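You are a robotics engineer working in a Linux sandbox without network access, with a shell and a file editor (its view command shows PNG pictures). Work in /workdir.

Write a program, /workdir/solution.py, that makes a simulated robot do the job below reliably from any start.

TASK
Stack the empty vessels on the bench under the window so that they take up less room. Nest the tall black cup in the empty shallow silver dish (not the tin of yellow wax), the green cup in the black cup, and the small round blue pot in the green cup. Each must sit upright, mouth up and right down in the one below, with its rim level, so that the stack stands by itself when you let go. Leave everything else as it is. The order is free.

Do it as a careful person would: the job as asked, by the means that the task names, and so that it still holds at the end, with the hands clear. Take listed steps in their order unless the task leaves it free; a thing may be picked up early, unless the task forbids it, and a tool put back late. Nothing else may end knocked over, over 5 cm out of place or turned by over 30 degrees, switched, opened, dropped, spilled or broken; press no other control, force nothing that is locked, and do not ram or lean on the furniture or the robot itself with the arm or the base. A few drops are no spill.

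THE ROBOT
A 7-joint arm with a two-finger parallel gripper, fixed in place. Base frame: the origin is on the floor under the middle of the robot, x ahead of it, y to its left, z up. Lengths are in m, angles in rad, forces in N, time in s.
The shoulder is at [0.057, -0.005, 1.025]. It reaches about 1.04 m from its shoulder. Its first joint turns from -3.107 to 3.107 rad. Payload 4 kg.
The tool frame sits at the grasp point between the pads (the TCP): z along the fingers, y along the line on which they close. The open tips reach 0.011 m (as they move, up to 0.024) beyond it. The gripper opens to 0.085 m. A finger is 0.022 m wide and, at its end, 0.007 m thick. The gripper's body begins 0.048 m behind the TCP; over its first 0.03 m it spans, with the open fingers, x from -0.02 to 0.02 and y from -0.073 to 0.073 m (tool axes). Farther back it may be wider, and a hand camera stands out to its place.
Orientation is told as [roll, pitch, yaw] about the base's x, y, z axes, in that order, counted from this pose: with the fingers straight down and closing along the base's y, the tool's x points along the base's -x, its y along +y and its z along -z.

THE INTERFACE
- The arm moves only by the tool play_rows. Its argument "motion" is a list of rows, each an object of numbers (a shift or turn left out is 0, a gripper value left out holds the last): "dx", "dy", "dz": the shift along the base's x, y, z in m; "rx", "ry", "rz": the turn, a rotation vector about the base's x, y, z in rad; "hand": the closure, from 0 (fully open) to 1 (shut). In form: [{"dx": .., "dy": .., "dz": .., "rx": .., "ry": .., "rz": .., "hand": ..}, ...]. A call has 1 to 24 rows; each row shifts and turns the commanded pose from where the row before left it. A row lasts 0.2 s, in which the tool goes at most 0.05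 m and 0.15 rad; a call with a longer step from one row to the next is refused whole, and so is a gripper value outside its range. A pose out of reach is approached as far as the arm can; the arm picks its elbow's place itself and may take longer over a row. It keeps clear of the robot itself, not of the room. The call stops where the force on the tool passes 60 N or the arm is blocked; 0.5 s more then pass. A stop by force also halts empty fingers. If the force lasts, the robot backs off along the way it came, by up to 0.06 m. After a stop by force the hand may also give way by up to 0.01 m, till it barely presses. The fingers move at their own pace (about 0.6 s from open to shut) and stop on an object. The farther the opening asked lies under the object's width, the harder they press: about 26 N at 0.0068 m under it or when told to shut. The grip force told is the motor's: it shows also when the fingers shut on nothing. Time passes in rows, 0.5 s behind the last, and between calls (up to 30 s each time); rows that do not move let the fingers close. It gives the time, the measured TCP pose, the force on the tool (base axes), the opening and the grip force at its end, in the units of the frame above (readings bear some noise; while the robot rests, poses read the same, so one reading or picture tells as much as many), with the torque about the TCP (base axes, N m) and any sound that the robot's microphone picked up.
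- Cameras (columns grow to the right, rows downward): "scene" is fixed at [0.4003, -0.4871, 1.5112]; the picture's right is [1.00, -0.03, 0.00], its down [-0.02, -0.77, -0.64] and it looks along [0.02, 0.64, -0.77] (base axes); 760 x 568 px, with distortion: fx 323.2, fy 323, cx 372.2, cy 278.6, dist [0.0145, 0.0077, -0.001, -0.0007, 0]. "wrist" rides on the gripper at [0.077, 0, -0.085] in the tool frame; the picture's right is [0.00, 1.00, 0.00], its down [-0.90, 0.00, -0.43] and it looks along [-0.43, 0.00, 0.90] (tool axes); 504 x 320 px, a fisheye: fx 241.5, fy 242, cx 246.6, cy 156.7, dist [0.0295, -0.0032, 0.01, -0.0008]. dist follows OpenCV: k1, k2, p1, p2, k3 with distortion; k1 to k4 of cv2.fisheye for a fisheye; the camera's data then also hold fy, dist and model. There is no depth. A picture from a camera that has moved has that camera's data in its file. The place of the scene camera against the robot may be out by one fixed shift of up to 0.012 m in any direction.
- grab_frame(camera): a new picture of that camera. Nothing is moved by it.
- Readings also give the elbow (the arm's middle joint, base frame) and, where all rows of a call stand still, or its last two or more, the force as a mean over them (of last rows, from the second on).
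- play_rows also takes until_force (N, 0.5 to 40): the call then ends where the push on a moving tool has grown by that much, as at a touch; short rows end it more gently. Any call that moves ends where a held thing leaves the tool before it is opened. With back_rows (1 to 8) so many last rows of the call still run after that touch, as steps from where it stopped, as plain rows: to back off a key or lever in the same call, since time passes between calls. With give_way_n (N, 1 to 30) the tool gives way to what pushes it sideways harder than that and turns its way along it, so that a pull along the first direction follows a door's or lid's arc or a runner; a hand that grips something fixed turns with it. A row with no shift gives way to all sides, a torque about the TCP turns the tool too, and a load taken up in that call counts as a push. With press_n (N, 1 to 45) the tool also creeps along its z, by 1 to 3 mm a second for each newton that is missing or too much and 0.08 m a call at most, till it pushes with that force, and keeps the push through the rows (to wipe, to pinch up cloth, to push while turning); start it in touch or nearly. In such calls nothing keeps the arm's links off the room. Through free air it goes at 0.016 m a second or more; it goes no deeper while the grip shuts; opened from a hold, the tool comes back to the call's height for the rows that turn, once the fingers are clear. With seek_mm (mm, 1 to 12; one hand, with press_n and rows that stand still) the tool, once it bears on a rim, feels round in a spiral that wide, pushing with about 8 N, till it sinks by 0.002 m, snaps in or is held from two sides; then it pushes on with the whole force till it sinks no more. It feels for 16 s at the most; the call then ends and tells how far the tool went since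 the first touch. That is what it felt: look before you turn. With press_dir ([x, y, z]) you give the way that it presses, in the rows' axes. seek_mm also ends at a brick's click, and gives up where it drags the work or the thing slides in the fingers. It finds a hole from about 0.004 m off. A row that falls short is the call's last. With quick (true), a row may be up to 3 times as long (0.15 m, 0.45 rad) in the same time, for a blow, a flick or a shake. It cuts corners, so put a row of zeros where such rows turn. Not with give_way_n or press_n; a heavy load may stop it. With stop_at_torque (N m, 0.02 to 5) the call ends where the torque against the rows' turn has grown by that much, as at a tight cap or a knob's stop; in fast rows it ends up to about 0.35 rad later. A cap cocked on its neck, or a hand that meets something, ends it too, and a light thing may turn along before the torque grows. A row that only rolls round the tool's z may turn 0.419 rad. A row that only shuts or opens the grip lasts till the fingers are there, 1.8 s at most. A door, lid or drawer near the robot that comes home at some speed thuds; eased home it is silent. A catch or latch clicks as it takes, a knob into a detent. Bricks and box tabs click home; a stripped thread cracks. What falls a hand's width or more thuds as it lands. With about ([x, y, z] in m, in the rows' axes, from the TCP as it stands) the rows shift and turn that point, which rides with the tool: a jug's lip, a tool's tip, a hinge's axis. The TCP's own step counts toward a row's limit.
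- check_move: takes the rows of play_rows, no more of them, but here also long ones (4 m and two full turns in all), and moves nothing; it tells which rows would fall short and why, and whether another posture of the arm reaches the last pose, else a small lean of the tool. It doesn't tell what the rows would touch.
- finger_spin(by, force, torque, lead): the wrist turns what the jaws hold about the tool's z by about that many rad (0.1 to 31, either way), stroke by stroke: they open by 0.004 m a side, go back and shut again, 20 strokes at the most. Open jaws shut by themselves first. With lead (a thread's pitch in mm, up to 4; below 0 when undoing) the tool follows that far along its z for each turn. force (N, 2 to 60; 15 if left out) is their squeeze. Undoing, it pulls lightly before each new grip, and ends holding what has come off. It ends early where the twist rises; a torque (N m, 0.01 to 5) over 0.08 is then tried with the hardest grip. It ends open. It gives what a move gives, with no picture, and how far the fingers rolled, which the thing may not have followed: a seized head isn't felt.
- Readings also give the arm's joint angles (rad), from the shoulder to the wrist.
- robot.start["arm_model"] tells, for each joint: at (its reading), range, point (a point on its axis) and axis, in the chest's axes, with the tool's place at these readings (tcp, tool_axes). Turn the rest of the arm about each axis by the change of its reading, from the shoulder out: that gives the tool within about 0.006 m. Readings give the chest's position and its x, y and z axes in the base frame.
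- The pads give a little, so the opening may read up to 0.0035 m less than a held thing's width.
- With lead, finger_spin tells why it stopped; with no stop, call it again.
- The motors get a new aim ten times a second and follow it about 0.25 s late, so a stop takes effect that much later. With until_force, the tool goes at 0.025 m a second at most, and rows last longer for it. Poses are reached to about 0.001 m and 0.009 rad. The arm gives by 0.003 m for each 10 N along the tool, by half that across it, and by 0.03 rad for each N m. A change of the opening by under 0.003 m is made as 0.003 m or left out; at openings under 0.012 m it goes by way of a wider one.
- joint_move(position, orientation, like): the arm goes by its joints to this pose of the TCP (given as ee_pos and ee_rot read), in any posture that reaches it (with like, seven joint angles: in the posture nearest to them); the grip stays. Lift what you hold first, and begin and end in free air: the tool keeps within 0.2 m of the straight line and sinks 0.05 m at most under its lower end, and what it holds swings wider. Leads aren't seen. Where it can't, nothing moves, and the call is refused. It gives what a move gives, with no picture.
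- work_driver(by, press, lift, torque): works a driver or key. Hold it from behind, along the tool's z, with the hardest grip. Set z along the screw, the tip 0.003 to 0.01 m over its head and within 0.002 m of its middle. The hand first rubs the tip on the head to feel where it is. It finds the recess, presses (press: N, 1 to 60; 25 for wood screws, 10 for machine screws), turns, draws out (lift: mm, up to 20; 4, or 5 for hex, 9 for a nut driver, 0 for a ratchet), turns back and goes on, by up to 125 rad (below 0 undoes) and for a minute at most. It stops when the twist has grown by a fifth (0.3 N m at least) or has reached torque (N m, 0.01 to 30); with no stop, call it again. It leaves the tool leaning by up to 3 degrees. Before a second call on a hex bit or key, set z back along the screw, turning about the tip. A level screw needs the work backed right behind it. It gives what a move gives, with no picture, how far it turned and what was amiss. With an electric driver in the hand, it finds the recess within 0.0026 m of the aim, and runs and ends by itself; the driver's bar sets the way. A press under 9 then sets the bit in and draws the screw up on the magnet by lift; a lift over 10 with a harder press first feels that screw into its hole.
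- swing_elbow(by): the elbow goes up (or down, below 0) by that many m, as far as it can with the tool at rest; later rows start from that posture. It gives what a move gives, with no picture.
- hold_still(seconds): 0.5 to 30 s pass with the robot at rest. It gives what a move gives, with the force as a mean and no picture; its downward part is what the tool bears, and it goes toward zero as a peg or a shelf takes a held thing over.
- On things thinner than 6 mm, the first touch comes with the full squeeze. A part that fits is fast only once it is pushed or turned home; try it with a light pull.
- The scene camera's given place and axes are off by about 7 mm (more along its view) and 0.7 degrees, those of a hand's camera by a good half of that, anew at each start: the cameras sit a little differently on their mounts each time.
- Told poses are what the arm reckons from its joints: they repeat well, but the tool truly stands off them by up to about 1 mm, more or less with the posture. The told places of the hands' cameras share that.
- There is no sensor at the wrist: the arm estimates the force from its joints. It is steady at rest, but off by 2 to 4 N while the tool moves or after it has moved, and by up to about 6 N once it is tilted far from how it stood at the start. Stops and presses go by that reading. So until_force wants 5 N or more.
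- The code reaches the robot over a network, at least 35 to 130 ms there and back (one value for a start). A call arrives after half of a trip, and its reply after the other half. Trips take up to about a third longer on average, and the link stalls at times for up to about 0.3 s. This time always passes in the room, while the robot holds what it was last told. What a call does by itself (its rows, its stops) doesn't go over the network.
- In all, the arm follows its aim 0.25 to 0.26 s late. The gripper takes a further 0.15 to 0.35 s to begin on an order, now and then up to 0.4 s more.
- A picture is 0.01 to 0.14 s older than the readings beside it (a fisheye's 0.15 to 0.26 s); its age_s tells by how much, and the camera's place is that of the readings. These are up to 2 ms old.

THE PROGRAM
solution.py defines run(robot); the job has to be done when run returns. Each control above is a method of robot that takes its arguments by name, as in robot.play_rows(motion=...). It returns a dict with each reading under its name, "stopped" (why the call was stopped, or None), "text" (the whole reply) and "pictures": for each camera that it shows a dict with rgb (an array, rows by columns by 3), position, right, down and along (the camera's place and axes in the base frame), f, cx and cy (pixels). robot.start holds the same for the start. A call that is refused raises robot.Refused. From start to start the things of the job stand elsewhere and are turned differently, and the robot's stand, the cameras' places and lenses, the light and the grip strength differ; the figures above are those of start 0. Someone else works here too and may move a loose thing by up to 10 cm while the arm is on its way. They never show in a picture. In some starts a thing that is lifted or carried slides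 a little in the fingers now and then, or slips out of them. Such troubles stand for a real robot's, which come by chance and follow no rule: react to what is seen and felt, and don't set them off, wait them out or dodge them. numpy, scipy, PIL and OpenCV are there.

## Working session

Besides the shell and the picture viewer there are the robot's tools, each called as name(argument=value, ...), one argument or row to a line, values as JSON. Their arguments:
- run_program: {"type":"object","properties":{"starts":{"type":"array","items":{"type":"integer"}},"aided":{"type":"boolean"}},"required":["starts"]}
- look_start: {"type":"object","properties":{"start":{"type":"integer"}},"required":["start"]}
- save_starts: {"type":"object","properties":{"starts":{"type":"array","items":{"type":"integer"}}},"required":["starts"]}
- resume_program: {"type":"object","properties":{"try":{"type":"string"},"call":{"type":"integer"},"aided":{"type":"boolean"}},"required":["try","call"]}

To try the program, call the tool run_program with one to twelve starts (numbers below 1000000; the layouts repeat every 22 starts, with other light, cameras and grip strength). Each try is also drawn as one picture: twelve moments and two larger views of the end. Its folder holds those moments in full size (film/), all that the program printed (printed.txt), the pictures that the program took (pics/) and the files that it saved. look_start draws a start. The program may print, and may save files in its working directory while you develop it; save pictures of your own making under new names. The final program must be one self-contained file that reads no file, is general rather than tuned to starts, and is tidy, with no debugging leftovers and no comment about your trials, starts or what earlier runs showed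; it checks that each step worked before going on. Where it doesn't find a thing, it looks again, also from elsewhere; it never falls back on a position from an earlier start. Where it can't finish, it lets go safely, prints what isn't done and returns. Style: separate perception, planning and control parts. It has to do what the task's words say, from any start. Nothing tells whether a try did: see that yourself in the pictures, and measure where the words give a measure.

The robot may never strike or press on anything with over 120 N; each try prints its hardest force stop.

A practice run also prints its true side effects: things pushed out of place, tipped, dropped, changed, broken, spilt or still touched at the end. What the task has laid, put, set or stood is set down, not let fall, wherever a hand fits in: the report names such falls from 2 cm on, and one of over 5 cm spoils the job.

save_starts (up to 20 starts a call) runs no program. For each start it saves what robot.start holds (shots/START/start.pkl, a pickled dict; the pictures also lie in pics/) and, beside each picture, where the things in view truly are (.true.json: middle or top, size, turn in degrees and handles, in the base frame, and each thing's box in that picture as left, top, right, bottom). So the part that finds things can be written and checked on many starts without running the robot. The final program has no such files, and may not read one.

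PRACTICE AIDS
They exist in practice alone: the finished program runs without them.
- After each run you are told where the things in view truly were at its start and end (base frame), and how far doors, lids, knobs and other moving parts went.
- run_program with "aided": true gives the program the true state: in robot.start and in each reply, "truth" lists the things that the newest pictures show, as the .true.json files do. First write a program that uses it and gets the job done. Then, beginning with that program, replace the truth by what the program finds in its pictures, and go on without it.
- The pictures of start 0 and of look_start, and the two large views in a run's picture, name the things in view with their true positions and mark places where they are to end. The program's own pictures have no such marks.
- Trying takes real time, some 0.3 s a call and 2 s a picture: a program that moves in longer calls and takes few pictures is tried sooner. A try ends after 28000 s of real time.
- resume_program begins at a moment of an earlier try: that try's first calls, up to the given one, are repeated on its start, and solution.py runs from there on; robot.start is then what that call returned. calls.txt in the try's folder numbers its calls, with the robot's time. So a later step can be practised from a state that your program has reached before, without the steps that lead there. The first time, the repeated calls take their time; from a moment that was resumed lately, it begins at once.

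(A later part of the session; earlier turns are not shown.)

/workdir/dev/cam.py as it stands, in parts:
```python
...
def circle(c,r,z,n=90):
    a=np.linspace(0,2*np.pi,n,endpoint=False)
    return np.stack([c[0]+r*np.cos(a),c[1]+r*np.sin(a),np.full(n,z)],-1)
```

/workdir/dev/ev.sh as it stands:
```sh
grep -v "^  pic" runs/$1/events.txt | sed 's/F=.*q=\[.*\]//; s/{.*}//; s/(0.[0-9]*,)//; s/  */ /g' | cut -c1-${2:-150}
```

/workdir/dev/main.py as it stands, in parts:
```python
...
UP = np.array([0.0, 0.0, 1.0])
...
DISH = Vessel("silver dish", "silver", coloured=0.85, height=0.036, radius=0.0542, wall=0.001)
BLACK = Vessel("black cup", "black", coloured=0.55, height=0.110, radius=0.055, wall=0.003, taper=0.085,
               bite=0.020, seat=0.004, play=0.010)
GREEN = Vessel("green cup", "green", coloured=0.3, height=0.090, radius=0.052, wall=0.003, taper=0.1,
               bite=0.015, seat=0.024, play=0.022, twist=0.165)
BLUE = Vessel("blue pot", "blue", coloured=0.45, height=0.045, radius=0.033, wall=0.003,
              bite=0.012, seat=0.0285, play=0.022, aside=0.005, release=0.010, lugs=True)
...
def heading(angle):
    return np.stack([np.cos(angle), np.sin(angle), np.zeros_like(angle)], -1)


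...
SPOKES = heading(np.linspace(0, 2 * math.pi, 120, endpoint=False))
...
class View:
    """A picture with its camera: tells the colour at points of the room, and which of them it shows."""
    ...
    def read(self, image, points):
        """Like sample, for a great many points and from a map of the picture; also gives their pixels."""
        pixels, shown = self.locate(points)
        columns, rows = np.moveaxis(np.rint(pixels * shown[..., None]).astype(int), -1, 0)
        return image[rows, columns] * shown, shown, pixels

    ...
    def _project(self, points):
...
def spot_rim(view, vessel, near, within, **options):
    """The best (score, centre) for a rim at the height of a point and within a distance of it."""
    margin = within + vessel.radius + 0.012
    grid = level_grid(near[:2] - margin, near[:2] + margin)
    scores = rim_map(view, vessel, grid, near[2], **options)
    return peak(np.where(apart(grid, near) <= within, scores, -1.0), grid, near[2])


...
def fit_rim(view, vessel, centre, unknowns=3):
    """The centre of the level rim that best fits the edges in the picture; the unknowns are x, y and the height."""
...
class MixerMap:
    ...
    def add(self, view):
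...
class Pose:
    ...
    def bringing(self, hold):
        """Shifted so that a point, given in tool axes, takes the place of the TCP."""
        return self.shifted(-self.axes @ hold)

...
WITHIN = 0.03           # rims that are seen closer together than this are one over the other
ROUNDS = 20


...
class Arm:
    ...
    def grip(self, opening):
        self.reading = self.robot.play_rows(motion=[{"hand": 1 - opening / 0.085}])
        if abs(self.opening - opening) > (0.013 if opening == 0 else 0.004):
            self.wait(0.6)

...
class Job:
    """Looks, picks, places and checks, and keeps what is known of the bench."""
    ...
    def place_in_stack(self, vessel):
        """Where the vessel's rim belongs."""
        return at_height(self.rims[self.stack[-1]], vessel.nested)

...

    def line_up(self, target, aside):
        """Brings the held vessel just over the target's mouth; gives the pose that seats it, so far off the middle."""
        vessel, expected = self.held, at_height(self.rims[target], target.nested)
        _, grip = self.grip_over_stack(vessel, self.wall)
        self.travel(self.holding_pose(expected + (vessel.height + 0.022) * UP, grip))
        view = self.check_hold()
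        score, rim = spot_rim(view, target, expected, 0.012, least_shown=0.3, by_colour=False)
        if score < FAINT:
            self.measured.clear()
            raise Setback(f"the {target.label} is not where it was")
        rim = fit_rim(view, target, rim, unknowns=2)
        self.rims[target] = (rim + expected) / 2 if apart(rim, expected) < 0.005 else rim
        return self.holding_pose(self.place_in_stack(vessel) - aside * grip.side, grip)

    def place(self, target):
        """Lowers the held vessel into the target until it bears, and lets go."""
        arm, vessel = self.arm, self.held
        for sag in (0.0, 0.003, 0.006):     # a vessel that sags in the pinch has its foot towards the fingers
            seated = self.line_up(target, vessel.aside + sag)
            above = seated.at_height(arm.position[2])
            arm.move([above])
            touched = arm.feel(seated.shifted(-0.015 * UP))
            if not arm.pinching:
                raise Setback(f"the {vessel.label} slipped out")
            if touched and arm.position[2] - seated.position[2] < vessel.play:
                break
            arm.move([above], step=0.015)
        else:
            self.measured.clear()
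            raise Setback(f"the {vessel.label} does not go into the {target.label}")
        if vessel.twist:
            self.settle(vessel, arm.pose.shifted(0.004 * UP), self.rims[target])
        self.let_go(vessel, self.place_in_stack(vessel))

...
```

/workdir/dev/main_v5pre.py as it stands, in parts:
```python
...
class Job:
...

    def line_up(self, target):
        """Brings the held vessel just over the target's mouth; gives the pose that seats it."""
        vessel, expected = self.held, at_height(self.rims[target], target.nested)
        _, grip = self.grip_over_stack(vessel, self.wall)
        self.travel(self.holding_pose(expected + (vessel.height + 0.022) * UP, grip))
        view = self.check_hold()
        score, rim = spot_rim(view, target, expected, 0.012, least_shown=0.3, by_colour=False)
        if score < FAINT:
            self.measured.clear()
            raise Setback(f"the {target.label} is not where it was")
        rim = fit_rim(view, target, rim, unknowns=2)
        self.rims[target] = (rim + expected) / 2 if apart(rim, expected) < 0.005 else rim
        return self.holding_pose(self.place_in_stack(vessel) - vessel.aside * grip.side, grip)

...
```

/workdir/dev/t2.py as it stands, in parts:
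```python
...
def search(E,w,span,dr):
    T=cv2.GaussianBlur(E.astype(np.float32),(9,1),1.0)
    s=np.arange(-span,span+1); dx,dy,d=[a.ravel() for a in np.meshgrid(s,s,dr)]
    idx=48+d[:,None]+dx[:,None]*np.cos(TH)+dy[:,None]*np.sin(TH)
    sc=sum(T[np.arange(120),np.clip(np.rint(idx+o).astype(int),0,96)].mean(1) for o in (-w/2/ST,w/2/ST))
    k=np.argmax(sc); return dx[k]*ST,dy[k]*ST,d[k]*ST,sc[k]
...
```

```bash
cd /workdir && cp dev/main.py solution.py; sh dev/ev.sh 057_start4029 160 | sed -n 1,75p; python3 - <<'E'
import cv2,numpy as np
ids=['017','025','031','035','041','046','083','085','091','097','118','120']
t=[]
for i in ids:
    im=cv2.resize(cv2.imread(f'/workdir/runs/056_start4029/pics/{i}_wrist.png'),(420,267),interpolation=cv2.INTER_AREA); cv2.putText(im,i,(190,15),0,0.5,(0,0,255),1); t.append(im)
cv2.imwrite('/workdir/dev/a.png',np.vstack([np.hstack(t[i:i+3]) for i in range(0,12,3)]))
E
cat runs/056_start4029/pics/035_wrist.json
```

```text
survey [] truth silver[0.384 0.112 0.936]/0 black[0.421 0.371 1.01 ]/0 green[ 0.432 -0.053 0.99 ]/0 blue[ 0.379 -0.276 0.946]/0
 play_rows t=5.1 p=[0.2881, -0.2112, 1.2004] r=[0.0, 0.002, -1.798] gap=0.0295 gf=0.0 
 play_rows t=10.5 p=[0.2885, -0.211, 1.2202] r=[-0.002, -0.002, 1.578] gap=0.0295 gf=0.1 
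 play_rows t=13.0 p=[0.288, -0.2121, 1.2209] r=[0.0, 0.0, 0.84] gap=0.0295 gf=0.0 
 play_rows t=14.3 p=[0.3422, -0.1266, 1.2198] r=[0.002, 0.007, 1.16] gap=0.0295 gf=0.1 
 play_rows t=15.7 p=[0.3652, -0.0294, 1.2198] r=[-0.002, 0.0, 1.497] gap=0.0295 gf=0.1 
 play_rows t=17.0 p=[0.3581, 0.0713, 1.2202] r=[0.002, -0.004, 1.817] gap=0.0295 gf=0.1 
 play_rows t=18.5 p=[0.3171, 0.1628, 1.2206] r=[0.0, -0.004, 2.142] gap=0.0295 gf=0.1 
 play_rows t=19.9 p=[0.2496, 0.2378, 1.2194] r=[-0.002, 0.007, 2.471] gap=0.0295 gf=0.1 
 -> blue[ 0.374 -0.284 0.945] green[ 0.432 -0.064 0.99 ] silver[0.386 0.1 0.936] black[0.428 0.364 1.01 ]
inspect ['silver'] truth silver[0.384 0.112 0.936]/0 black[0.421 0.371 1.01 ]/0 green[ 0.432 -0.053 0.99 ]/0 blue[ 0.379 -0.276 0.946]/0
 play_rows t=26.8 p=[0.4271, 0.0636, 1.0808] r=[0.0, -0.005, 0.848] gap=0.0295 gf=0.1 
 spot_rim silver [0.3758 0.1058 0.936 ] 0.92 err=[-8.2 -6.2 0. ] tilt=0
 fit_rim silver [0.376 0.1044 0.936 ] 0.00 () err=[-8. -7.6 0. ] tilt=0
 spot_rim silver [0.3758 0.1062 0.936 ] 0.92 err=[-8.2 -5.8 0. ] tilt=0
inspect ['black'] truth silver[0.384 0.112 0.936]/0 black[0.421 0.371 1.01 ]/0 green[ 0.432 -0.053 0.99 ]/0 blue[ 0.379 -0.276 0.946]/0
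 play_rows t=30.4 p=[0.3973, 0.3222, 1.1202] r=[-0.084, 0.0, 2.527] gap=0.0295 gf=0.0 
 spot_rim black [0.427 0.363 1.01 ] 0.97 err=[ 6. -8. 0.] tilt=0
 fit_rim black [0.4287 0.3618 1.0108] 0.00 () err=[ 7.7 -9.2 0.8] tilt=0
 spot_rim black [0.4277 0.3628 1.0108] 0.97 err=[ 6.7 -8.2 0.8] tilt=0
pick ['black'] truth silver[0.384 0.112 0.936]/0 black[0.421 0.371 1.01 ]/0 green[ 0.432 -0.053 0.99 ]/0 blue[ 0.379 -0.276 0.946]/0
 play_rows t=31.5 p=[0.3963, 0.3155, 1.0632] r=[-0.087, -0.002, 2.516] gap=0.0295 gf=0.2 
 spot_rim black [0.4257 0.3648 1.01 ] 0.94 err=[ 5.7 -1.2 0. ] tilt=0
 fit_rim black [0.4282 0.3622 1.0124] 0.00 () err=[ 8.2 -3.8 2.4] tilt=0
 spot_rim black [0.4272 0.3632 1.0124] 0.95 err=[ 7.2 -2.8 2.4] tilt=0
 play_rows t=32.4 p=[0.3962, 0.318, 1.0456] r=[-0.085, -0.002, 2.525] gap=0.0295 gf=0.1 
 play_rows t=34.2 p=[0.3975, 0.3192, 1.0137] r=[-0.084, -0.002, 2.517] gap=0.0295 gf=0.1 
 play_rows t=35.6 p=[0.3974, 0.3193, 1.014] r=[-0.085, 0.007, 2.517] gap=0.0 gf=32.1 
recover [] truth silver[0.384 0.112 0.936]/0 black[0.413 0.308 1.01 ]/0 green[ 0.432 -0.053 0.99 ]/0 blue[ 0.379 -0.276 0.946]/0
 play_rows t=36.8 p=[0.3974, 0.3193, 1.014] r=[-0.085, 0.007, 2.517] gap=0.03 gf=0.0 
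 play_rows t=38.2 p=[0.3971, 0.3188, 1.0807] r=[-0.085, 0.007, 2.517] gap=0.03 gf=0.1 
inspect ['black'] truth silver[0.384 0.112 0.936]/0 black[0.413 0.308 1.01 ]/0 green[ 0.432 -0.053 0.99 ]/0 blue[ 0.379 -0.276 0.946]/0
 play_rows t=40.6 p=[0.414, 0.4138, 1.1191] r=[0.086, -0.009, -2.864] gap=0.03 gf=0.0 
 spot_rim black [0.4232 0.3072 1.01 ] 0.83 err=[10.2 -0.8 0. ] tilt=0
 fit_rim black [0.4237 0.3077 1.0124] 0.00 () err=[10.7 -0.3 2.4] tilt=0
 spot_rim black [0.4247 0.3087 1.0124] 0.82 err=[11.7 0.7 2.4] tilt=0
 play_rows t=43.7 p=[0.3773, 0.2834, 1.1208] r=[-0.079, 0.005, 2.052] gap=0.03 gf=0.1 
 spot_rim black [0.4147 0.2967 1.01 ] 0.93 err=[ 1.7 -11.3 0. ] tilt=0
 fit_rim black [0.4169 0.2969 1.0084] 0.00 () err=[ 3.9 -11.1 -1.6] tilt=0
 spot_rim black [0.4139 0.2979 1.0084] 0.93 err=[ 0.9 -10.1 -1.6] tilt=0
pick ['black'] truth silver[0.384 0.112 0.936]/0 black[0.413 0.308 1.01 ]/0 green[ 0.432 -0.053 0.99 ]/0 blue[ 0.379 -0.276 0.946]/0
 play_rows t=44.9 p=[0.3661, 0.2703, 1.0635] r=[-0.087, 0.0, 2.04] gap=0.03 gf=0.0 
 spot_rim black [0.4159 0.2979 1.01 ] 0.97 err=[ 2.9 -10.1 0. ] tilt=0
 fit_rim black [0.4164 0.2968 1.0104] 0.00 () err=[ 3.4 -11.2 0.4] tilt=0
 spot_rim black [0.4154 0.2978 1.0104] 0.97 err=[ 2.4 -10.2 0.4] tilt=0
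 play_rows t=45.8 p=[0.3676, 0.2718, 1.0449] r=[-0.086, 0.0, 2.04] gap=0.03 gf=0.0 
 play_rows t=47.6 p=[0.3696, 0.2734, 1.0145] r=[-0.087, 0.0, 2.04] gap=0.03 gf=0.0 
 play_rows t=49.2 p=[0.3697, 0.2736, 1.015] r=[-0.091, 0.002, 2.042] gap=0.004 gf=36.5 
 play_rows t=50.2 p=[0.3693, 0.2733, 1.034] r=[-0.082, 0.002, 2.032] gap=0.0043 gf=36.4 
 spot_rim black [0.4172 0.287 1.0285] 0.91 err=[ 1.2 -11. -0.5] tilt=1
 fit_rim black [0.4158 0.2849 1.0313] 0.00 () err=[ -0.2 -13.1 2.3] tilt=1
place ['silver'] truth silver[0.384 0.112 0.936]/0 black[0.416 0.298 1.029]/1 green[ 0.432 -0.053 0.99 ]/0 blue[ 0.379 -0.276 0.946]/0
 play_rows t=52.9 p=[0.3586, 0.0592, 1.071] r=[-0.084, -0.004, 2.974] gap=0.004 gf=36.2 
 spot_rim black [0.3756 0.1027 1.0684] 0.72 err=[ 8.6 -9.3 2.4] tilt=2
 fit_rim black [0.3784 0.1051 1.0684] 0.00 () err=[11.4 -6.9 2.4] tilt=2
 spot_rim silver [0.3878 0.1062 0.936 ] 0.90 err=[ 3.8 -5.8 0. ] tilt=0
 fit_rim silver [0.3914 0.1054 0.936 ] 0.00 () err=[ 7.4 -6.6 0. ] tilt=0
 play_rows t=53.9 p=[0.371, 0.06, 1.0695] r=[-0.083, 0.002, 2.974] gap=0.004 gf=36.7 
 play_rows t=56.9 p=[0.372, 0.0603, 1.0194] r=[-0.085, 0.005, 2.974] gap=0.0043 gf=36.8 stopped in row 8: the force on the tool changed by as much as was aske
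let_go ['black'] truth silver[0.384 0.112 0.936]/0 black[0.381 0.113 1.015]/1 green[ 0.432 -0.053 0.99 ]/0 blue[ 0.379 -0.276 0.946]/0
 play_rows t=58.1 p=[0.372, 0.0603, 1.0195] r=[-0.085, 0.005, 2.974] gap=0.0149 gf=0.0 
 play_rows t=59.6 p=[0.3715, 0.0601, 1.1039] r=[-0.086, 0.007, 2.974] gap=0.0149 gf=0.1 
inspect ['black'] truth silver[0.384 0.112 0.936]/0 black[0.381 0.113 1.014]/0 green[ 0.432 -0.053 0.99 ]/0 blue[ 0.379 -0.276 0.946]/0
 play_rows t=64.0 p=[0.4232, 0.0638, 1.124] r=[0.091, -0.004, 0.653] gap=0.03 gf=0.0 
 spot_rim black [0.3704 0.1064 1.014 ] 0.90 err=[-10.6 -6.6 0. ] tilt=0
 fit_rim black [0.3732 0.1068 1.0132] 0.00 () err=[-7.8 -6.2 -0.8] tilt=0
 spot_rim black [0.3702 0.1078 1.0132] 0.90 err=[-10.8 -5.2 -0.8] tilt=0
 spot_rim silver [0.373 0.1046 0.936 ] 0.79 err=[-11. -7.4 0. ] tilt=0
inspect ['green'] truth silver[0.384 0.112 0.936]/0 black[0.381 0.113 1.014]/0 green[ 0.432 -0.053 0.99 ]/0 blue[ 0.379 -0.276 0.946]/0
 play_rows t=66.0 p=[0.4406, -0.1135, 1.0995] r=[0.099, 0.0, 0.183] gap=0.03 gf=0.1 
 spot_rim green [ 0.424 -0.052 0.99 ] 0.94 err=[-8. 1. 0.] tilt=0
 fit_rim green [ 0.4223 -0.0535 0.9884] 0.00 () err=[-9.7 -0.5 -1.6] tilt=0
 spot_rim green [ 0.4243 -0.0515 0.9884] 0.94 err=[-7.7 1.5 -1.6] tilt=0
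pick ['green'] truth silver[0.384 0.112 0.936]/0 black[0.381 0.113 1.014]/0 green[ 0.432 -0.053 0.99 ]/0 blue[ 0.379 -0.276 0.946]/0
 play_rows t=67.0 p=[0.4334, -0.1066, 1.0489] r=[0.1, 0.0, 0.211] gap=0.03 gf=0.1 
{"position": [0.3574, 0.0161, 1.1521], "right": [-0.6238, 0.7773, 0.081], "down": [0.726, 0.5379, 0.4285], "along": [0.2896, 0.3262, -0.8999], "f": 241.5, "cx": 246.6, "cy": 156.7, "fy": 242.0, "dist": [0.0295, -0.0032, 0.01, -0.0008], "model": "fisheye", "age_s": 0.195}
```

View /workdir/dev/a.png

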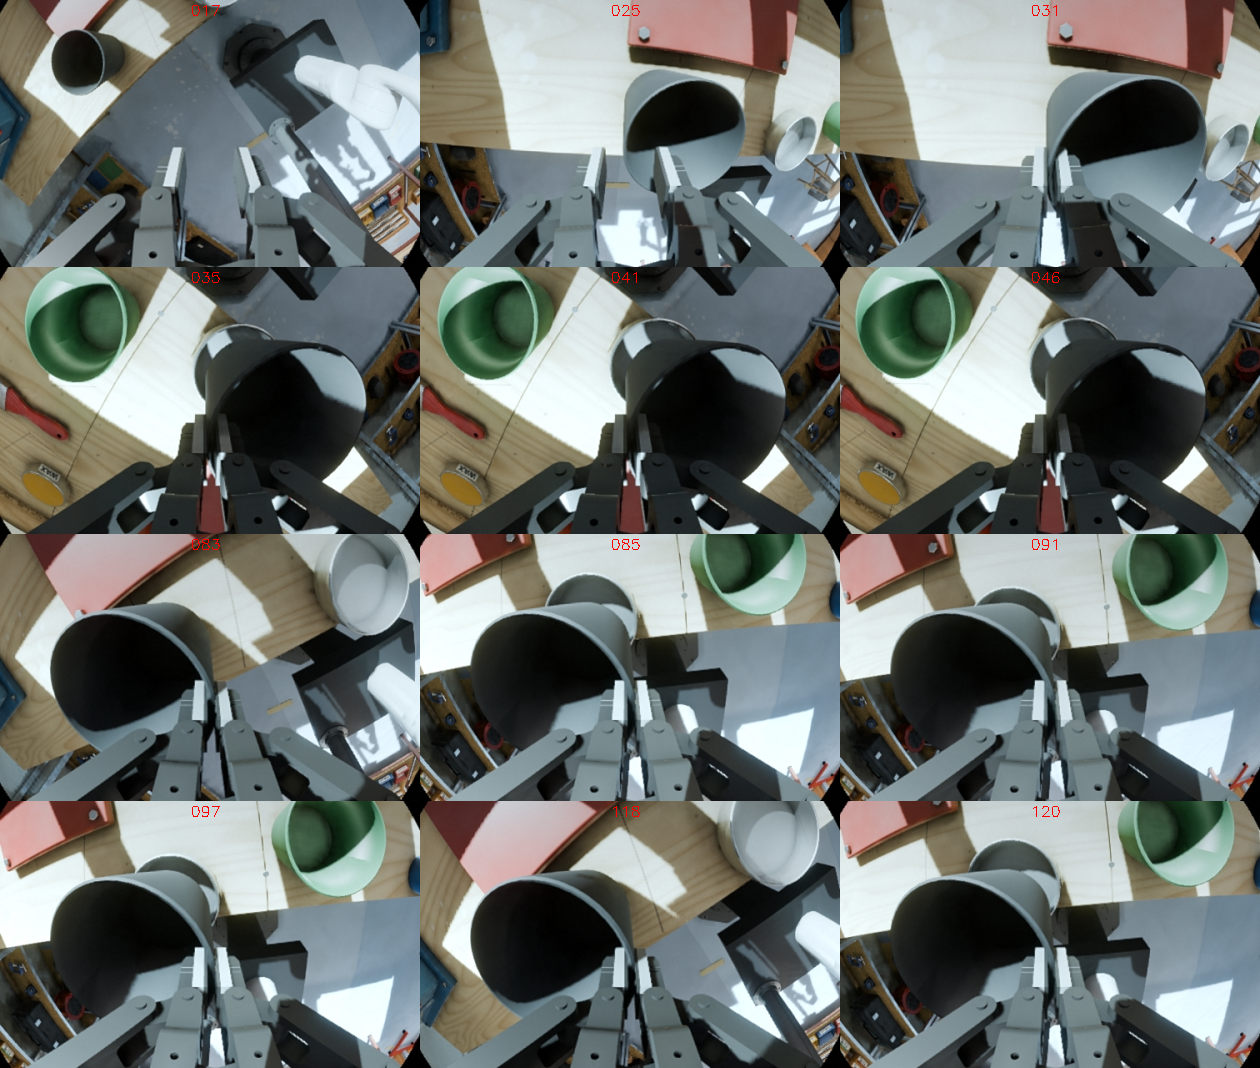

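```bash
cd /workdir && cat > solution.py <<'E'
def run(robot):
    s = robot.start
    print(s.get('ee_pos'), s.get('ee_rot'), s.get('finger_gap'), s.get('wrist_force'), s.get('torque'))
    t = robot.grab_frame(camera='wrist')['truth']
    for x in (t.get('things', []) if isinstance(t, dict) else t):
        if x['name'] in ('mixing cup', 'hard oil dish'): print(x)
E
cat > dev/offs.py <<'E'
import glob,re,numpy as np,math
out=[]
seen=set()
for f in sorted(glob.glob('/workdir/runs/*/events.txt')):
    st=f.split('_start')[1].split('/')[0]
    if st in seen: continue
    L=open(f).read().split('\n'); yaw=None; es=[]; mode=''
    for l in L:
        if l and not l.startswith(' '): mode=l.split()[0]
        m=re.search(r'r=\[(.*?)\]',l)
        if m and 'play_rows' in l: yaw=float(m.group(1).split(',')[2])
        m=re.search(r'fit_rim (black|green).*err=\[(.*?)\] tilt=0',l)
        if m and mode=='inspect' and yaw is not None:
            e=np.array(m.group(2).split(),float)
            if np.abs(e).max()<25: es.append([e[0]*math.cos(yaw)+e[1]*math.sin(yaw),-e[0]*math.sin(yaw)+e[1]*math.cos(yaw)])
    if len(es)>=3: seen.add(st); out.append([int(st),*np.median(es,0),*np.std(es,0)])
o=np.array(out); print(len(o),'mean',o[:,1:3].mean(0).round(1),'sd',o[:,1:3].std(0).round(1),'max',np.abs(o[:,1:3]).max(0).round(1))
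print(np.sort(o[:,1]).round(1)); print(np.sort(o[:,2]).round(1))
E
python3 dev/offs.py
```

```text
88 mean [-0.4 -0.7] sd [3.1 2.6] max [10.2  6.7]
[-10.2  -8.   -7.3  -6.5  -5.6  -5.2  -4.5  -4.2  -4.1  -3.9  -3.9  -3.6
  -3.6  -3.4  -3.4  -3.   -2.8  -2.8  -2.7  -2.6  -2.3  -2.2  -2.2  -2.1
  -1.9  -1.9  -1.8  -1.7  -1.6  -1.6  -1.5  -1.5  -1.4  -1.2  -1.1  -1.1
  -1.1  -1.   -1.   -0.9  -0.8  -0.7  -0.5  -0.5  -0.2  -0.1  -0.    0.
   0.1   0.2   0.2   0.3   0.5   0.5   0.5   0.6   0.7   0.7   0.8   0.9
   1.3   1.3   1.4   1.7   1.8   2.1   2.1   2.2   2.2   2.3   2.6   2.8
   2.9   3.    3.1   3.1   3.3   3.3   3.5   3.5   3.7   3.7   3.8   4.
   4.5   5.8   5.9   7.2]
[-6.7 -6.2 -6.  -5.6 -4.7 -4.6 -4.5 -4.1 -4.  -3.8 -3.7 -3.6 -3.5 -3.5
 -3.3 -3.2 -3.1 -3.1 -2.9 -2.9 -2.8 -2.8 -2.7 -2.7 -2.4 -2.4 -2.3 -2.1
 -2.1 -2.  -1.9 -1.9 -1.8 -1.8 -1.7 -1.4 -1.3 -1.3 -1.2 -1.1 -1.  -1.
 -0.7 -0.7 -0.4 -0.2 -0.2 -0.1 -0.1 -0.1 -0.  -0.   0.1  0.2  0.3  0.3
  0.3  0.4  0.5  0.6  0.6  0.7  0.7  0.7  1.   1.   1.1  1.3  1.5  1.5
  1.5  1.7  1.8  2.   2.3  2.3  2.5  2.7  2.9  3.1  3.2  3.7  3.8  3.9
  4.2  4.2  4.4  4.8]
```

resume_program(
  try="056_start4029",
  call=31,
  aided=true,
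)

```text
start 4029: the program ran to its end; ended at 48 s after 1 calls; force stops 0; side effects: beaker is still touched; picture: runs/058_start4029/film.png
truly, at the start (base frame, m): mixing cup middle [0.421, 0.371, 0.955], turned 135.0 degrees; hard oil dish middle [0.384, 0.112, 0.918], turned 8.0 degrees; plaster cup middle [0.432, -0.053, 0.945], turned -73.0 degrees; back box middle [0.379, -0.276, 0.923], turned -153.0 degrees; mixer paddle middle [0.63, 0.3, 1.172], turned to 0.0 degrees (shut 0.0, open 360.0)
truly, at the end (base frame, m): mixing cup middle [0.382, 0.122, 0.992], turned 0.0 degrees; hard oil dish middle [0.383, 0.114, 0.918], turned 8.0 degrees; plaster cup middle [0.432, -0.053, 0.945], turned -73.0 degrees; back box middle [0.379, -0.276, 0.923], turned -153.0 degrees; mixer paddle middle [0.63, 0.3, 1.172], turned to 0.0 degrees (shut 0.0, open 360.0); filler mixer speed dial middle [0.72, 0.222, 0.98], turned to 0.0 degrees (shut 0.0, open 150.0); oil brush middle [0.64, -0.14, 0.908], turned -86.0 degrees; open wax tin middle [0.8, -0.035, 0.914], turned -90.0 degrees
truly, parts that move: mixer paddle turns from 0 (shut) to 360 (open) degrees: 0 at the start, 0 to 0 on the way, 0 at the end; filler mixer head slides from 0 (shut) to 170 (open) mm: 0 at the start, 0 to 0 on the way, 0 at the end; filler mixer speed dial turns from 0 (shut) to 150 (open) degrees: 0 at the start, 0 to 0 on the way, 0 at the end; paint shaker stop button slides from 0 (shut) to 3 (open) mm: -0 at the start, -0 to -0 on the way, -0 at the end; paint shaker start button slides from 0 (shut) to 3 (open) mm: -0 at the start, -0 to -0 on the way, -0 at the end
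[0.4126, 0.0781, 1.0495] [0.089, -0.002, 0.681] 0.0056 [-1.1, 1.4, -1.7] [-0.15, -0.29, -0.01]
{'name': 'mixing cup', 'centre': [0.382, 0.122, 0.992], 'size': [0.11, 0.107, 0.11], 'yaw': 0.0, 'tilt': 4, 'foot_top_z': [0.932, 1.051]}
{'name': 'hard oil dish', 'centre': [0.383, 0.114, 0.918], 'size': [0.11, 0.108, 0.036], 'yaw': 8.0, 'tilt': 0, 'foot_top_z': [0.9, 0.936]}
```

resume_program(
  try="056_start4029",
  call=72,
  aided=true,
)

```text
start 4029: the program ran to its end; ended at 103 s after 1 calls; force stops 0; side effects: beaker is still touched; picture: runs/059_start4029/film.png
truly, at the start (base frame, m): mixing cup middle [0.421, 0.371, 0.955], turned 135.0 degrees; hard oil dish middle [0.384, 0.112, 0.918], turned 8.0 degrees; plaster cup middle [0.432, -0.053, 0.945], turned -73.0 degrees; back box middle [0.379, -0.276, 0.923], turned -153.0 degrees; mixer paddle middle [0.63, 0.3, 1.172], turned to 0.0 degrees (shut 0.0, open 360.0)
truly, at the end (base frame, m): mixing cup middle [0.375, 0.116, 0.99], turned 155.0 degrees; hard oil dish middle [0.379, 0.115, 0.918], turned 8.0 degrees; plaster cup middle [0.432, -0.053, 0.945], turned -73.0 degrees; back box middle [0.379, -0.276, 0.923], turned -153.0 degrees; oil brush middle [0.64, -0.14, 0.908], turned -86.0 degrees; mixer paddle middle [0.63, 0.3, 1.172], turned to 0.0 degrees (shut 0.0, open 360.0); filler mixer speed dial middle [0.72, 0.222, 0.98], turned to 0.0 degrees (shut 0.0, open 150.0)
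truly, parts that move: mixer paddle turns from 0 (shut) to 360 (open) degrees: 0 at the start, 0 to 0 on the way, 0 at the end; filler mixer speed dial turns from 0 (shut) to 150 (open) degrees: 0 at the start, 0 to 0 on the way, 0 at the end; filler mixer head slides from 0 (shut) to 170 (open) mm: 0 at the start, 0 to 0 on the way, 0 at the end
[0.368, 0.0632, 1.0486] [-0.086, 0.002, 2.986] 0.0053 [0.5, 0.8, -2.2] [-0.1, 0.01, 0.08]
{'name': 'mixing cup', 'centre': [0.375, 0.116, 0.99], 'size': [0.11, 0.107, 0.11], 'yaw': 155.0, 'tilt': 2, 'foot_top_z': [0.933, 1.047]}
{'name': 'hard oil dish', 'centre': [0.379, 0.115, 0.918], 'size': [0.11, 0.108, 0.036], 'yaw': 8.0, 'tilt': 0, 'foot_top_z': [0.9, 0.936]}
```

```bash
cd /workdir && cp dev/main.py solution.py && cat > dev/rp.py <<'E'
import sys,json,cv2,numpy as np
sys.path.insert(0,'/workdir/dev')
from main import *
def load(i,gap,he=0.0):
    p=json.load(open(f'/workdir/runs/056_start4029/pics/{i}_wrist.json')); p['rgb']=cv2.imread(f'/workdir/runs/056_start4029/pics/{i}_wrist.png')[...,::-1].copy()
    v=View(p); C=np.array([[0,1,0],[-0.9,0,-0.43],[-0.43,0,0.9]]); u,_,w=np.linalg.svd(C); C=u@w
    axes=v.axes.T@C; tcp=v.origin-axes@[0.077,0,-0.085]
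    return View(p,(tcp,axes,gap),he),tcp,axes
tiles=[]
def draw(v,items):
    im=cv2.resize(np.clip(255*(v.rgb/255)**0.6,0,255).astype(np.uint8),None,fx=1.25,fy=1.25)
    for c,r,col in items:
        px,_=v._project(c+r*SPOKES[::2])
        for q in px: cv2.circle(im,(int(q[0]*1.25+0.6),int(q[1]*1.25+0.6)),1,col,-1)
    tiles.append(im)
v,tcp,ax=load('020',0.03); s,r=spot_rim(v,DISH,np.array([0.384,0.105,0.936]),0.05); exp=fit_rim(v,DISH,r,2); print('dish',exp)
for first,ids in (('031',['035','041','046']),('083',['085','091','097']),('118',['120'])):
    v,tcp,ax=load(first,0.004); wall=1 if first=='031' else -1
    hold=np.array([0,0.05*wall,0.005]); s,r=spot_rim(v,BLACK,tcp+ax@hold,0.02,least_shown=0.4,by_colour=False); r=fit_rim(v,BLACK,r); hold=(r-tcp)@ax
    print(first,'hold',(1000*hold).round(1),round(s,2))
    for i in ids:
        v,tcp,ax=load(i,0.004)
        s,r=spot_rim(v,BLACK,tcp+ax@hold,0.014,least_shown=0.4,by_colour=False); r=fit_rim(v,BLACK,r); hold=(r-tcp)@ax
        v.held=(BLACK,r); s2,d0=spot_rim(v,DISH,exp,0.012,least_shown=0.3,by_colour=False); d=fit_rim(v,DISH,d0,2)
        s3,d1=spot_rim(v,DISH,exp,0.03,least_shown=0.3,by_colour=False)
        print(i,'tcp',tcp.round(4),'hold',(1000*hold).round(1),round(s,2),'rim',r.round(4),'| dish',d0.round(4),round(s2,2),d.round(4),'wide',d1.round(4),round(s3,2))
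        if i in('035','046','085','120'): draw(v,[(r,0.0535,(255,0,0)),(d,0.0537,(0,200,0)),(r-0.11*UP,0.0457,(255,255,0))])
cv2.imwrite('/workdir/dev/a.png',np.vstack([np.hstack(tiles[:2]),np.hstack(tiles[2:])])[...,::-1])
E
python3 dev/rp.py
```

```text
dish [0.3746 0.1056 0.936 ]
031 hold [ 8.  48.9 -1.5] 0.72
035 tcp [0.4131 0.0696 1.0673] hold [10.2 44.7 -4.3] 0.72 rim [0.3775 0.0977 1.0752] | dish [0.3764 0.1034 0.936 ] 0.76 [0.378  0.1058 0.936 ] wide [0.3764 0.1034 0.936 ] 0.76
041 tcp [0.4124 0.077  1.0652] hold [10.2 45.  -4.3] 0.67 rim [0.3768 0.1055 1.0733] | dish [0.3744 0.1054 0.936 ] 0.86 [0.3742 0.1084 0.936 ] wide [0.3744 0.1054 0.936 ] 0.86
046 tcp [0.4109 0.0791 1.0639] hold [10.1 44.7 -4.3] 0.66 rim [0.3753 0.1071 1.0718] | dish [0.3724 0.1074 0.936 ] 0.86 [0.3724 0.109  0.936 ] wide [0.3724 0.1074 0.936 ] 0.86
083 hold [  7.  -47.7   2.4] 0.93
085 tcp [0.3559 0.0609 1.0703] hold [  9.9 -49.3   2.2] 0.76 rim [0.3736 0.108  1.0722] | dish [0.3844 0.1094 0.936 ] 0.92 [0.3876 0.1106 0.936 ] wide [0.3864 0.1094 0.936 ] 0.94
091 tcp [0.369  0.0623 1.0692] hold [  9.9 -49.3   2.2] 0.73 rim [0.3868 0.1093 1.0712] | dish [0.3844 0.1094 0.936 ] 0.89 [0.3868 0.1106 0.936 ] wide [0.3864 0.1094 0.936 ] 0.9
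097 tcp [0.3691 0.0621 1.0703] hold [  8.1 -44.6  -0.6] 0.72 rim [0.3844 0.1045 1.0746] | dish [0.3844 0.1094 0.936 ] 0.92 [0.3866 0.1114 0.936 ] wide [0.3884 0.1134 0.936 ] 0.97
118 hold [  7.6 -46.7   1.5] 0.94
120 tcp [0.3567 0.0667 1.0686] hold [  7.4 -47.3   2. ] 0.75 rim [0.3709 0.1125 1.0704] | dish [0.3844 0.1114 0.936 ] 0.89 [0.3884 0.1122 0.936 ] wide [0.3884 0.1114 0.936 ] 0.94
```

View /workdir/dev/a.png

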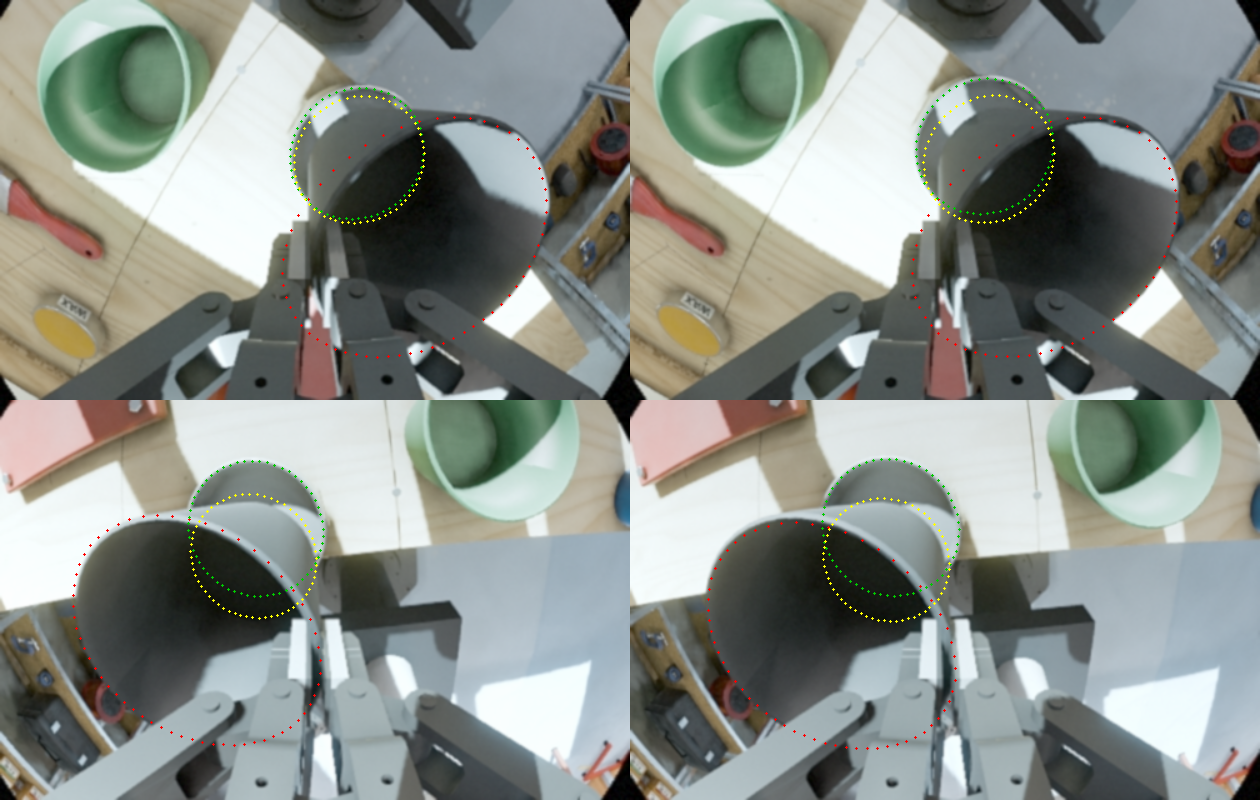

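```bash
cd /workdir && python3 - <<'E'
p='dev/main.py'
s=open(p).read()
def rep(a,b):
    global s
    assert s.count(a)==1,(a,s.count(a))
    s=s.replace(a,b)
rep('''    def line_up(self, target, aside):
        """Brings the held vessel just over the target's mouth; gives the pose that seats it, so far off the middle."""''',
'''    def line_up(self, target):
        """Brings the held vessel just over the target's mouth; gives the pose that seats it."""''')
rep('self.place_in_stack(vessel) - aside * grip.side','self.place_in_stack(vessel) - vessel.aside * grip.side')
rep('''        """Lowers the held vessel into the target until it bears, and lets go."""''',
    '''        """Lowers the held vessel into the target until it bears, and lets go; tries beside that if it meets the rim."""''')
rep('''        for sag in (0.0, 0.003, 0.006):     # a vessel that sags in the pinch has its foot towards the fingers
            seated = self.line_up(target, vessel.aside + sag)
''','''        for nudge in NUDGES:
            seated = self.line_up(target).bringing(nudge)
''')
rep('''ROUNDS = 20
''','''NUDGES = 0.006 * np.array([(0, 0, 0), (0, 1, 0), (0, -1, 0), (1, 0, 0), (-1, 0, 0)])    # to the aim, in tool axes
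ROUNDS = 20
''')
open(p,'w').write(s)
E
awk 'length>120{print FNR": "length}' dev/main.py
cat > dev/exp11.py <<'E'

_lu = Job.line_up
_rng = np.random.default_rng()
_B = {v: b * heading(_rng.uniform(0, 2 * math.pi)) for v, b in ((BLACK, 0.0095), (GREEN, 0.0), (BLUE, 0.0))}
def _lu2(self, target):
    p = _lu(self, target); print('  line_up', self.held.colour, np.round(1000 * _B[self.held][:2]))
    return p.bringing(_B[self.held])
Job.line_up = _lu2
E
cat dev/main.py dev/wrap.py dev/exp11.py > solution.py && python3 -c "import solution"
```

```text
(no output)
```

run_program(
  starts=[126,127,128,129,130,131],
  aided=true,
)

```text
start 126: the program ran to its end; ended at 126 s after 89 calls; force stops 0; side effects: none; picture: runs/060_start126/film.png
truly, at the start (base frame, m): mixing cup middle [0.416, 0.446, 0.955], turned 173.0 degrees; hard oil dish middle [0.361, 0.061, 0.918], turned -40.0 degrees; plaster cup middle [0.374, -0.193, 0.945], turned 56.0 degrees; back box middle [0.322, -0.368, 0.923], turned 4.0 degrees; mixer paddle middle [0.58, 0.25, 1.172], turned to 0.0 degrees (shut 0.0, open 360.0); filler mixer head middle [0.609, 0.25, 1.394], slid to 0.0 (shut 0.0, open 0.17)
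truly, at the end (base frame, m): mixing cup middle [0.357, 0.061, 0.959], turned -134.0 degrees; hard oil dish middle [0.359, 0.062, 0.918], turned -40.0 degrees; plaster cup middle [0.357, 0.061, 0.969], turned 124.0 degrees; back box middle [0.355, 0.062, 0.951], turned 67.0 degrees; mixer paddle middle [0.58, 0.25, 1.172], turned to 0.0 degrees (shut 0.0, open 360.0); filler mixer speed dial middle [0.67, 0.172, 0.98], turned to 0.0 degrees (shut 0.0, open 150.0); oil brush middle [0.59, -0.19, 0.908], turned -86.0 degrees; open wax tin middle [0.75, -0.081, 0.914], turned -90.0 degrees
truly, parts that move: mixer paddle turns from 0 (shut) to 360 (open) degrees: 0 at the start, 0 to 0 on the way, 0 at the end; filler mixer head slides from 0 (shut) to 170 (open) mm: 0 at the start, 0 to 0 on the way, 0 at the end; filler mixer speed dial turns from 0 (shut) to 150 (open) degrees: 0 at the start, 0 to 0 on the way, 0 at the end; paint shaker timer dial turns from 0 (shut) to 120 (open) degrees: 0 at the start, 0 to 0 on the way, 0 at the end; paint shaker stop button slides from 0 (shut) to 3 (open) mm: -0 at the start, -0 to -0 on the way, -0 at the end; paint shaker start button slides from 0 (shut) to 3 (open) mm: -0 at the start, -0 to -0 on the way, -0 at the end; paint shaker door turns from 0 (shut) to 110 (open) degrees: 0 at the start, 0 to 0 on the way, 0 at the end
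  line_up black [ 5. -8.]
  line_up black [ 5. -8.]
  line_up green [-0.  0.]
  line_up blue [0. 0.]
Done: the black cup in the silver dish.
Done: the green cup in the black cup.
Done: the blue pot in the green cup.
t 125.8 pics 25

start 127: the program ran to its end; ended at 132 s after 95 calls; force stops 0; side effects: none; picture: runs/060_start127/film.png
truly, at the start (base frame, m): mixing cup middle [0.278, 0.291, 0.955], turned 137.0 degrees; hard oil dish middle [0.429, 0.445, 0.918], turned 175.0 degrees; plaster cup middle [0.473, 0.175, 0.945], turned -168.0 degrees; back box middle [0.614, 0.094, 0.923], turned 54.0 degrees; oil brush middle [0.622, 0.283, 0.908], turned -41.0 degrees; mixer paddle middle [0.304, 0.587, 1.172], turned to 0.0 degrees (shut 0.0, open 360.0); filler mixer speed dial middle [0.423, 0.595, 0.98], turned to 0.0 degrees (shut 0.0, open 150.0); filler mixer head middle [0.325, 0.608, 1.394], slid to 0.0 (shut 0.0, open 0.17)
truly, at the end (base frame, m): mixing cup middle [0.435, 0.446, 0.959], turned 131.0 degrees; hard oil dish middle [0.432, 0.446, 0.918], turned 175.0 degrees; plaster cup middle [0.435, 0.446, 0.969], turned -126.0 degrees; back box middle [0.435, 0.446, 0.951], turned 92.0 degrees; mixer paddle middle [0.304, 0.587, 1.172], turned to 0.0 degrees (shut 0.0, open 360.0); oil brush middle [0.622, 0.283, 0.908], turned -41.0 degrees; filler mixer speed dial middle [0.423, 0.595, 0.98], turned to 0.0 degrees (shut 0.0, open 150.0)
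truly, parts that move: mixer paddle turns from 0 (shut) to 360 (open) degrees: 0 at the start, 0 to 0 on the way, 0 at the end; filler mixer speed dial turns from 0 (shut) to 150 (open) degrees: 0 at the start, 0 to 0 on the way, 0 at the end; filler mixer head slides from 0 (shut) to 170 (open) mm: 0 at the start, 0 to 0 on the way, 0 at the end; glass cleaner spray trigger turns from 0 (shut) to 20 (open) degrees: -0 at the start, -0 to -0 on the way, -0 at the end
  line_up black [-9. -2.]
  line_up black [-9. -2.]
  line_up black [-9. -2.]
  line_up black [-9. -2.]
  line_up green [0. 0.]
  line_up blue [-0.  0.]
Done: the black cup in the silver dish.
Done: the green cup in the black cup.
Done: the blue pot in the green cup.
t 131.4 pics 24

start 128: the program ran to its end; ended at 142 s after 104 calls; force stops 0; side effects: none; picture: runs/060_start128/film.png
truly, at the start (base frame, m): mixing cup middle [0.458, 0.201, 0.955], turned -83.0 degrees; hard oil dish middle [0.526, 0.036, 0.918], turned 63.0 degrees; plaster cup middle [0.55, -0.199, 0.945], turned 50.0 degrees; back box middle [0.555, -0.348, 0.923], turned 81.0 degrees; mixer paddle middle [0.68, 0.25, 1.172], turned to 0.0 degrees (shut 0.0, open 360.0); filler mixer head middle [0.709, 0.25, 1.394], slid to 0.0 (shut 0.0, open 0.17)
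truly, at the end (base frame, m): mixing cup middle [0.524, 0.041, 0.959], turned -93.0 degrees; hard oil dish middle [0.526, 0.04, 0.918], turned 63.0 degrees; plaster cup middle [0.524, 0.041, 0.969], turned 87.0 degrees; back box middle [0.525, 0.043, 0.951], turned 125.0 degrees; mixer paddle middle [0.68, 0.25, 1.172], turned to 0.0 degrees (shut 0.0, open 360.0); oil brush middle [0.69, -0.19, 0.908], turned -86.0 degrees; filler mixer speed dial middle [0.77, 0.172, 0.98], turned to 0.0 degrees (shut 0.0, open 150.0)
truly, parts that move: mixer paddle turns from 0 (shut) to 360 (open) degrees: 0 at the start, 0 to 0 on the way, 0 at the end; filler mixer head slides from 0 (shut) to 170 (open) mm: 0 at the start, 0 to 0 on the way, 0 at the end; filler mixer speed dial turns from 0 (shut) to 150 (open) degrees: 0 at the start, 0 to 0 on the way, 0 at the end
  line_up black [9. 3.]
  line_up black [9. 3.]
  line_up black [9. 3.]
  line_up black [9. 3.]
  line_up black [9. 3.]
  line_up green [-0.  0.]
  line_up blue [-0. -0.]
Done: the black cup in the silver dish.
Done: the green cup in the black cup.
Done: the blue pot in the green cup.
t 141.7 pics 26

start 129: the program ran to its end; ended at 110 s after 83 calls; force stops 0; side effects: none; picture: runs/060_start129/film.png
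truly, at the start (base frame, m): mixing cup middle [0.349, 0.297, 0.955], turned -139.0 degrees; hard oil dish middle [0.493, 0.044, 0.918], turned -41.0 degrees; plaster cup middle [0.455, -0.161, 0.945], turned 111.0 degrees; back box middle [0.342, -0.294, 0.923], turned 162.0 degrees; oil brush middle [0.59, -0.19, 0.908], turned -86.0 degrees; mixer paddle middle [0.58, 0.25, 1.172], turned to 0.0 degrees (shut 0.0, open 360.0)
truly, at the end (base frame, m): mixing cup middle [0.5, 0.044, 0.959], turned -146.0 degrees; hard oil dish middle [0.499, 0.046, 0.918], turned -41.0 degrees; plaster cup middle [0.5, 0.044, 0.969], turned 137.0 degrees; back box middle [0.501, 0.047, 0.951], turned -135.0 degrees; mixer paddle middle [0.58, 0.25, 1.172], turned to 0.0 degrees (shut 0.0, open 360.0); oil brush middle [0.59, -0.19, 0.908], turned -86.0 degrees; filler mixer speed dial middle [0.67, 0.172, 0.98], turned to 0.0 degrees (shut 0.0, open 150.0); open wax tin middle [0.75, -0.135, 0.914], turned -90.0 degrees
truly, parts that move: mixer paddle turns from 0 (shut) to 360 (open) degrees: 0 at the start, 0 to 0 on the way, 0 at the end; filler mixer head slides from 0 (shut) to 170 (open) mm: 0 at the start, 0 to 0 on the way, 0 at the end; filler mixer speed dial turns from 0 (shut) to 150 (open) degrees: 0 at the start, 0 to 0 on the way, 0 at the end; paint shaker stop button slides from 0 (shut) to 3 (open) mm: -0 at the start, -0 to -0 on the way, -0 at the end
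  line_up black [-6.  7.]
  line_up black [-6.  7.]
  line_up black [-6.  7.]
  line_up green [-0.  0.]
  line_up blue [-0. -0.]
Done: the black cup in the silver dish.
Done: the green cup in the black cup.
Done: the blue pot in the green cup.
t 109.9 pics 25

start 130: the program ran to its end; ended at 177 s after 134 calls; force stops 0; side effects: none; picture: runs/060_start130/film.png
truly, at the start (base frame, m): mixing cup middle [0.107, 0.576, 0.955], turned -70.0 degrees; hard oil dish middle [0.269, 0.392, 0.918], turned -90.0 degrees; plaster cup middle [0.457, 0.332, 0.945], turned -113.0 degrees; back box middle [0.6, 0.141, 0.923], turned 172.0 degrees; mixer paddle middle [0.269, 0.693, 1.172], turned to 0.0 degrees (shut 0.0, open 360.0)
truly, at the end (base frame, m): mixing cup middle [0.273, 0.398, 0.959], turned -69.0 degrees; hard oil dish middle [0.27, 0.396, 0.918], turned -90.0 degrees; plaster cup middle [0.273, 0.397, 0.969], turned -95.0 degrees; back box middle [0.273, 0.399, 0.951], turned 143.0 degrees; oil brush middle [0.587, 0.389, 0.908], turned -41.0 degrees; mixer paddle middle [0.269, 0.693, 1.172], turned to 0.0 degrees (shut 0.0, open 360.0)
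truly, parts that move: mixer paddle turns from 0 (shut) to 360 (open) degrees: 0 at the start, 0 to 0 on the way, 0 at the end; filler mixer speed dial turns from 0 (shut) to 150 (open) degrees: 0 at the start, 0 to 0 on the way, 0 at the end; filler mixer head slides from 0 (shut) to 170 (open) mm: 0 at the start, 0 to 0 on the way, 0 at the end; paint shaker stop button slides from 0 (shut) to 3 (open) mm: -0 at the start, -0 to -0 on the way, -0 at the end; paint shaker timer dial turns from 0 (shut) to 120 (open) degrees: 0 at the start, 0 to 0 on the way, 0 at the end
Trying again: the fingers met the rim of the black cup.
  line_up black [-9.  0.]
  line_up black [-9.  0.]
  line_up black [-9.  0.]
  line_up black [-9.  0.]
Trying again: the green cup slid to the finger tips.
  line_up green [0. 0.]
Trying again: the blue pot slid to the finger tips.
  line_up blue [ 0. -0.]
Done: the black cup in the silver dish.
Done: the green cup in the black cup.
Done: the blue pot in the green cup.
t 176.7 pics 34

start 131: the program ran to its end; ended at 228 s after 180 calls; force stops 0; side effects: oil pad was pushed out of place; picture: runs/060_start131/film.png
truly, at the start (base frame, m): mixing cup middle [0.146, 0.495, 0.955], turned 107.0 degrees; hard oil dish middle [0.372, 0.354, 0.918], turned -124.0 degrees; plaster cup middle [0.446, 0.214, 0.945], turned 92.0 degrees; back box middle [0.646, -0.003, 0.923], turned 123.0 degrees; mixer paddle middle [0.339, 0.622, 1.172], turned to 0.0 degrees (shut 0.0, open 360.0); filler mixer head middle [0.36, 0.643, 1.394], slid to 0.0 (shut 0.0, open 0.17); filler mixer speed dial middle [0.458, 0.631, 0.98], turned to 0.0 degrees (shut 0.0, open 150.0)
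truly, at the end (base frame, m): mixing cup middle [0.097, 0.549, 0.991], turned 120.0 degrees; hard oil dish middle [0.141, 0.534, 0.918], turned -148.0 degrees; plaster cup middle [0.446, 0.214, 0.945], turned 92.0 degrees; back box middle [0.646, -0.003, 0.923], turned 123.0 degrees; mixer paddle middle [0.339, 0.622, 1.172], turned to 0.0 degrees (shut 0.0, open 360.0); filler mixer head middle [0.36, 0.643, 1.394], slid to 0.0 (shut 0.0, open 0.17)
truly, parts that move: mixer paddle turns from 0 (shut) to 360 (open) degrees: 0 at the start, 0 to 0 on the way, 0 at the end; filler mixer head slides from 0 (shut) to 170 (open) mm: 0 at the start, 0 to 0 on the way, 0 at the end; filler mixer speed dial turns from 0 (shut) to 150 (open) degrees: 0 at the start, 0 to 0 on the way, 0 at the end; paint shaker stop button slides from 0 (shut) to 3 (open) mm: -0 at the start, -0 to -0 on the way, -0 at the end; paint shaker start button slides from 0 (shut) to 3 (open) mm: -0 at the start, -0 to -0 on the way, -0 at the end; paint shaker timer dial turns from 0 (shut) to 120 (open) degrees: 0 at the start, 0 to 0 on the way, 0 at the end
Trying again: the fingers missed the black cup.
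  line_up black [ 9. -4.]
  line_up black [ 9. -4.]
  line_up black [ 9. -4.]
  line_up black [ 9. -4.]
  line_up black [ 9. -4.]
Trying again: the black cup does not go into the silver dish.
  line_up black [ 9. -4.]
  line_up black [ 9. -4.]
  line_up black [ 9. -4.]
  line_up black [ 9. -4.]
  line_up black [ 9. -4.]
Trying again: the black cup does not go into the silver dish.
  line_up black [ 9. -4.]
  line_up black [ 9. -4.]
  line_up black [ 9. -4.]
  line_up black [ 9. -4.]
  line_up black [ 9. -4.]
Trying again: the black cup does not go into the silver dish.
    lying silver 8 views 0.32 tilt 0 dir 313 err [  2. -23.  36.]
Stopping: can't find the silver dish.
Not done: the black cup in the silver dish.
Not done: the green cup in the black cup.
Not done: the blue pot in the green cup.
t 228.1 pics 50
```

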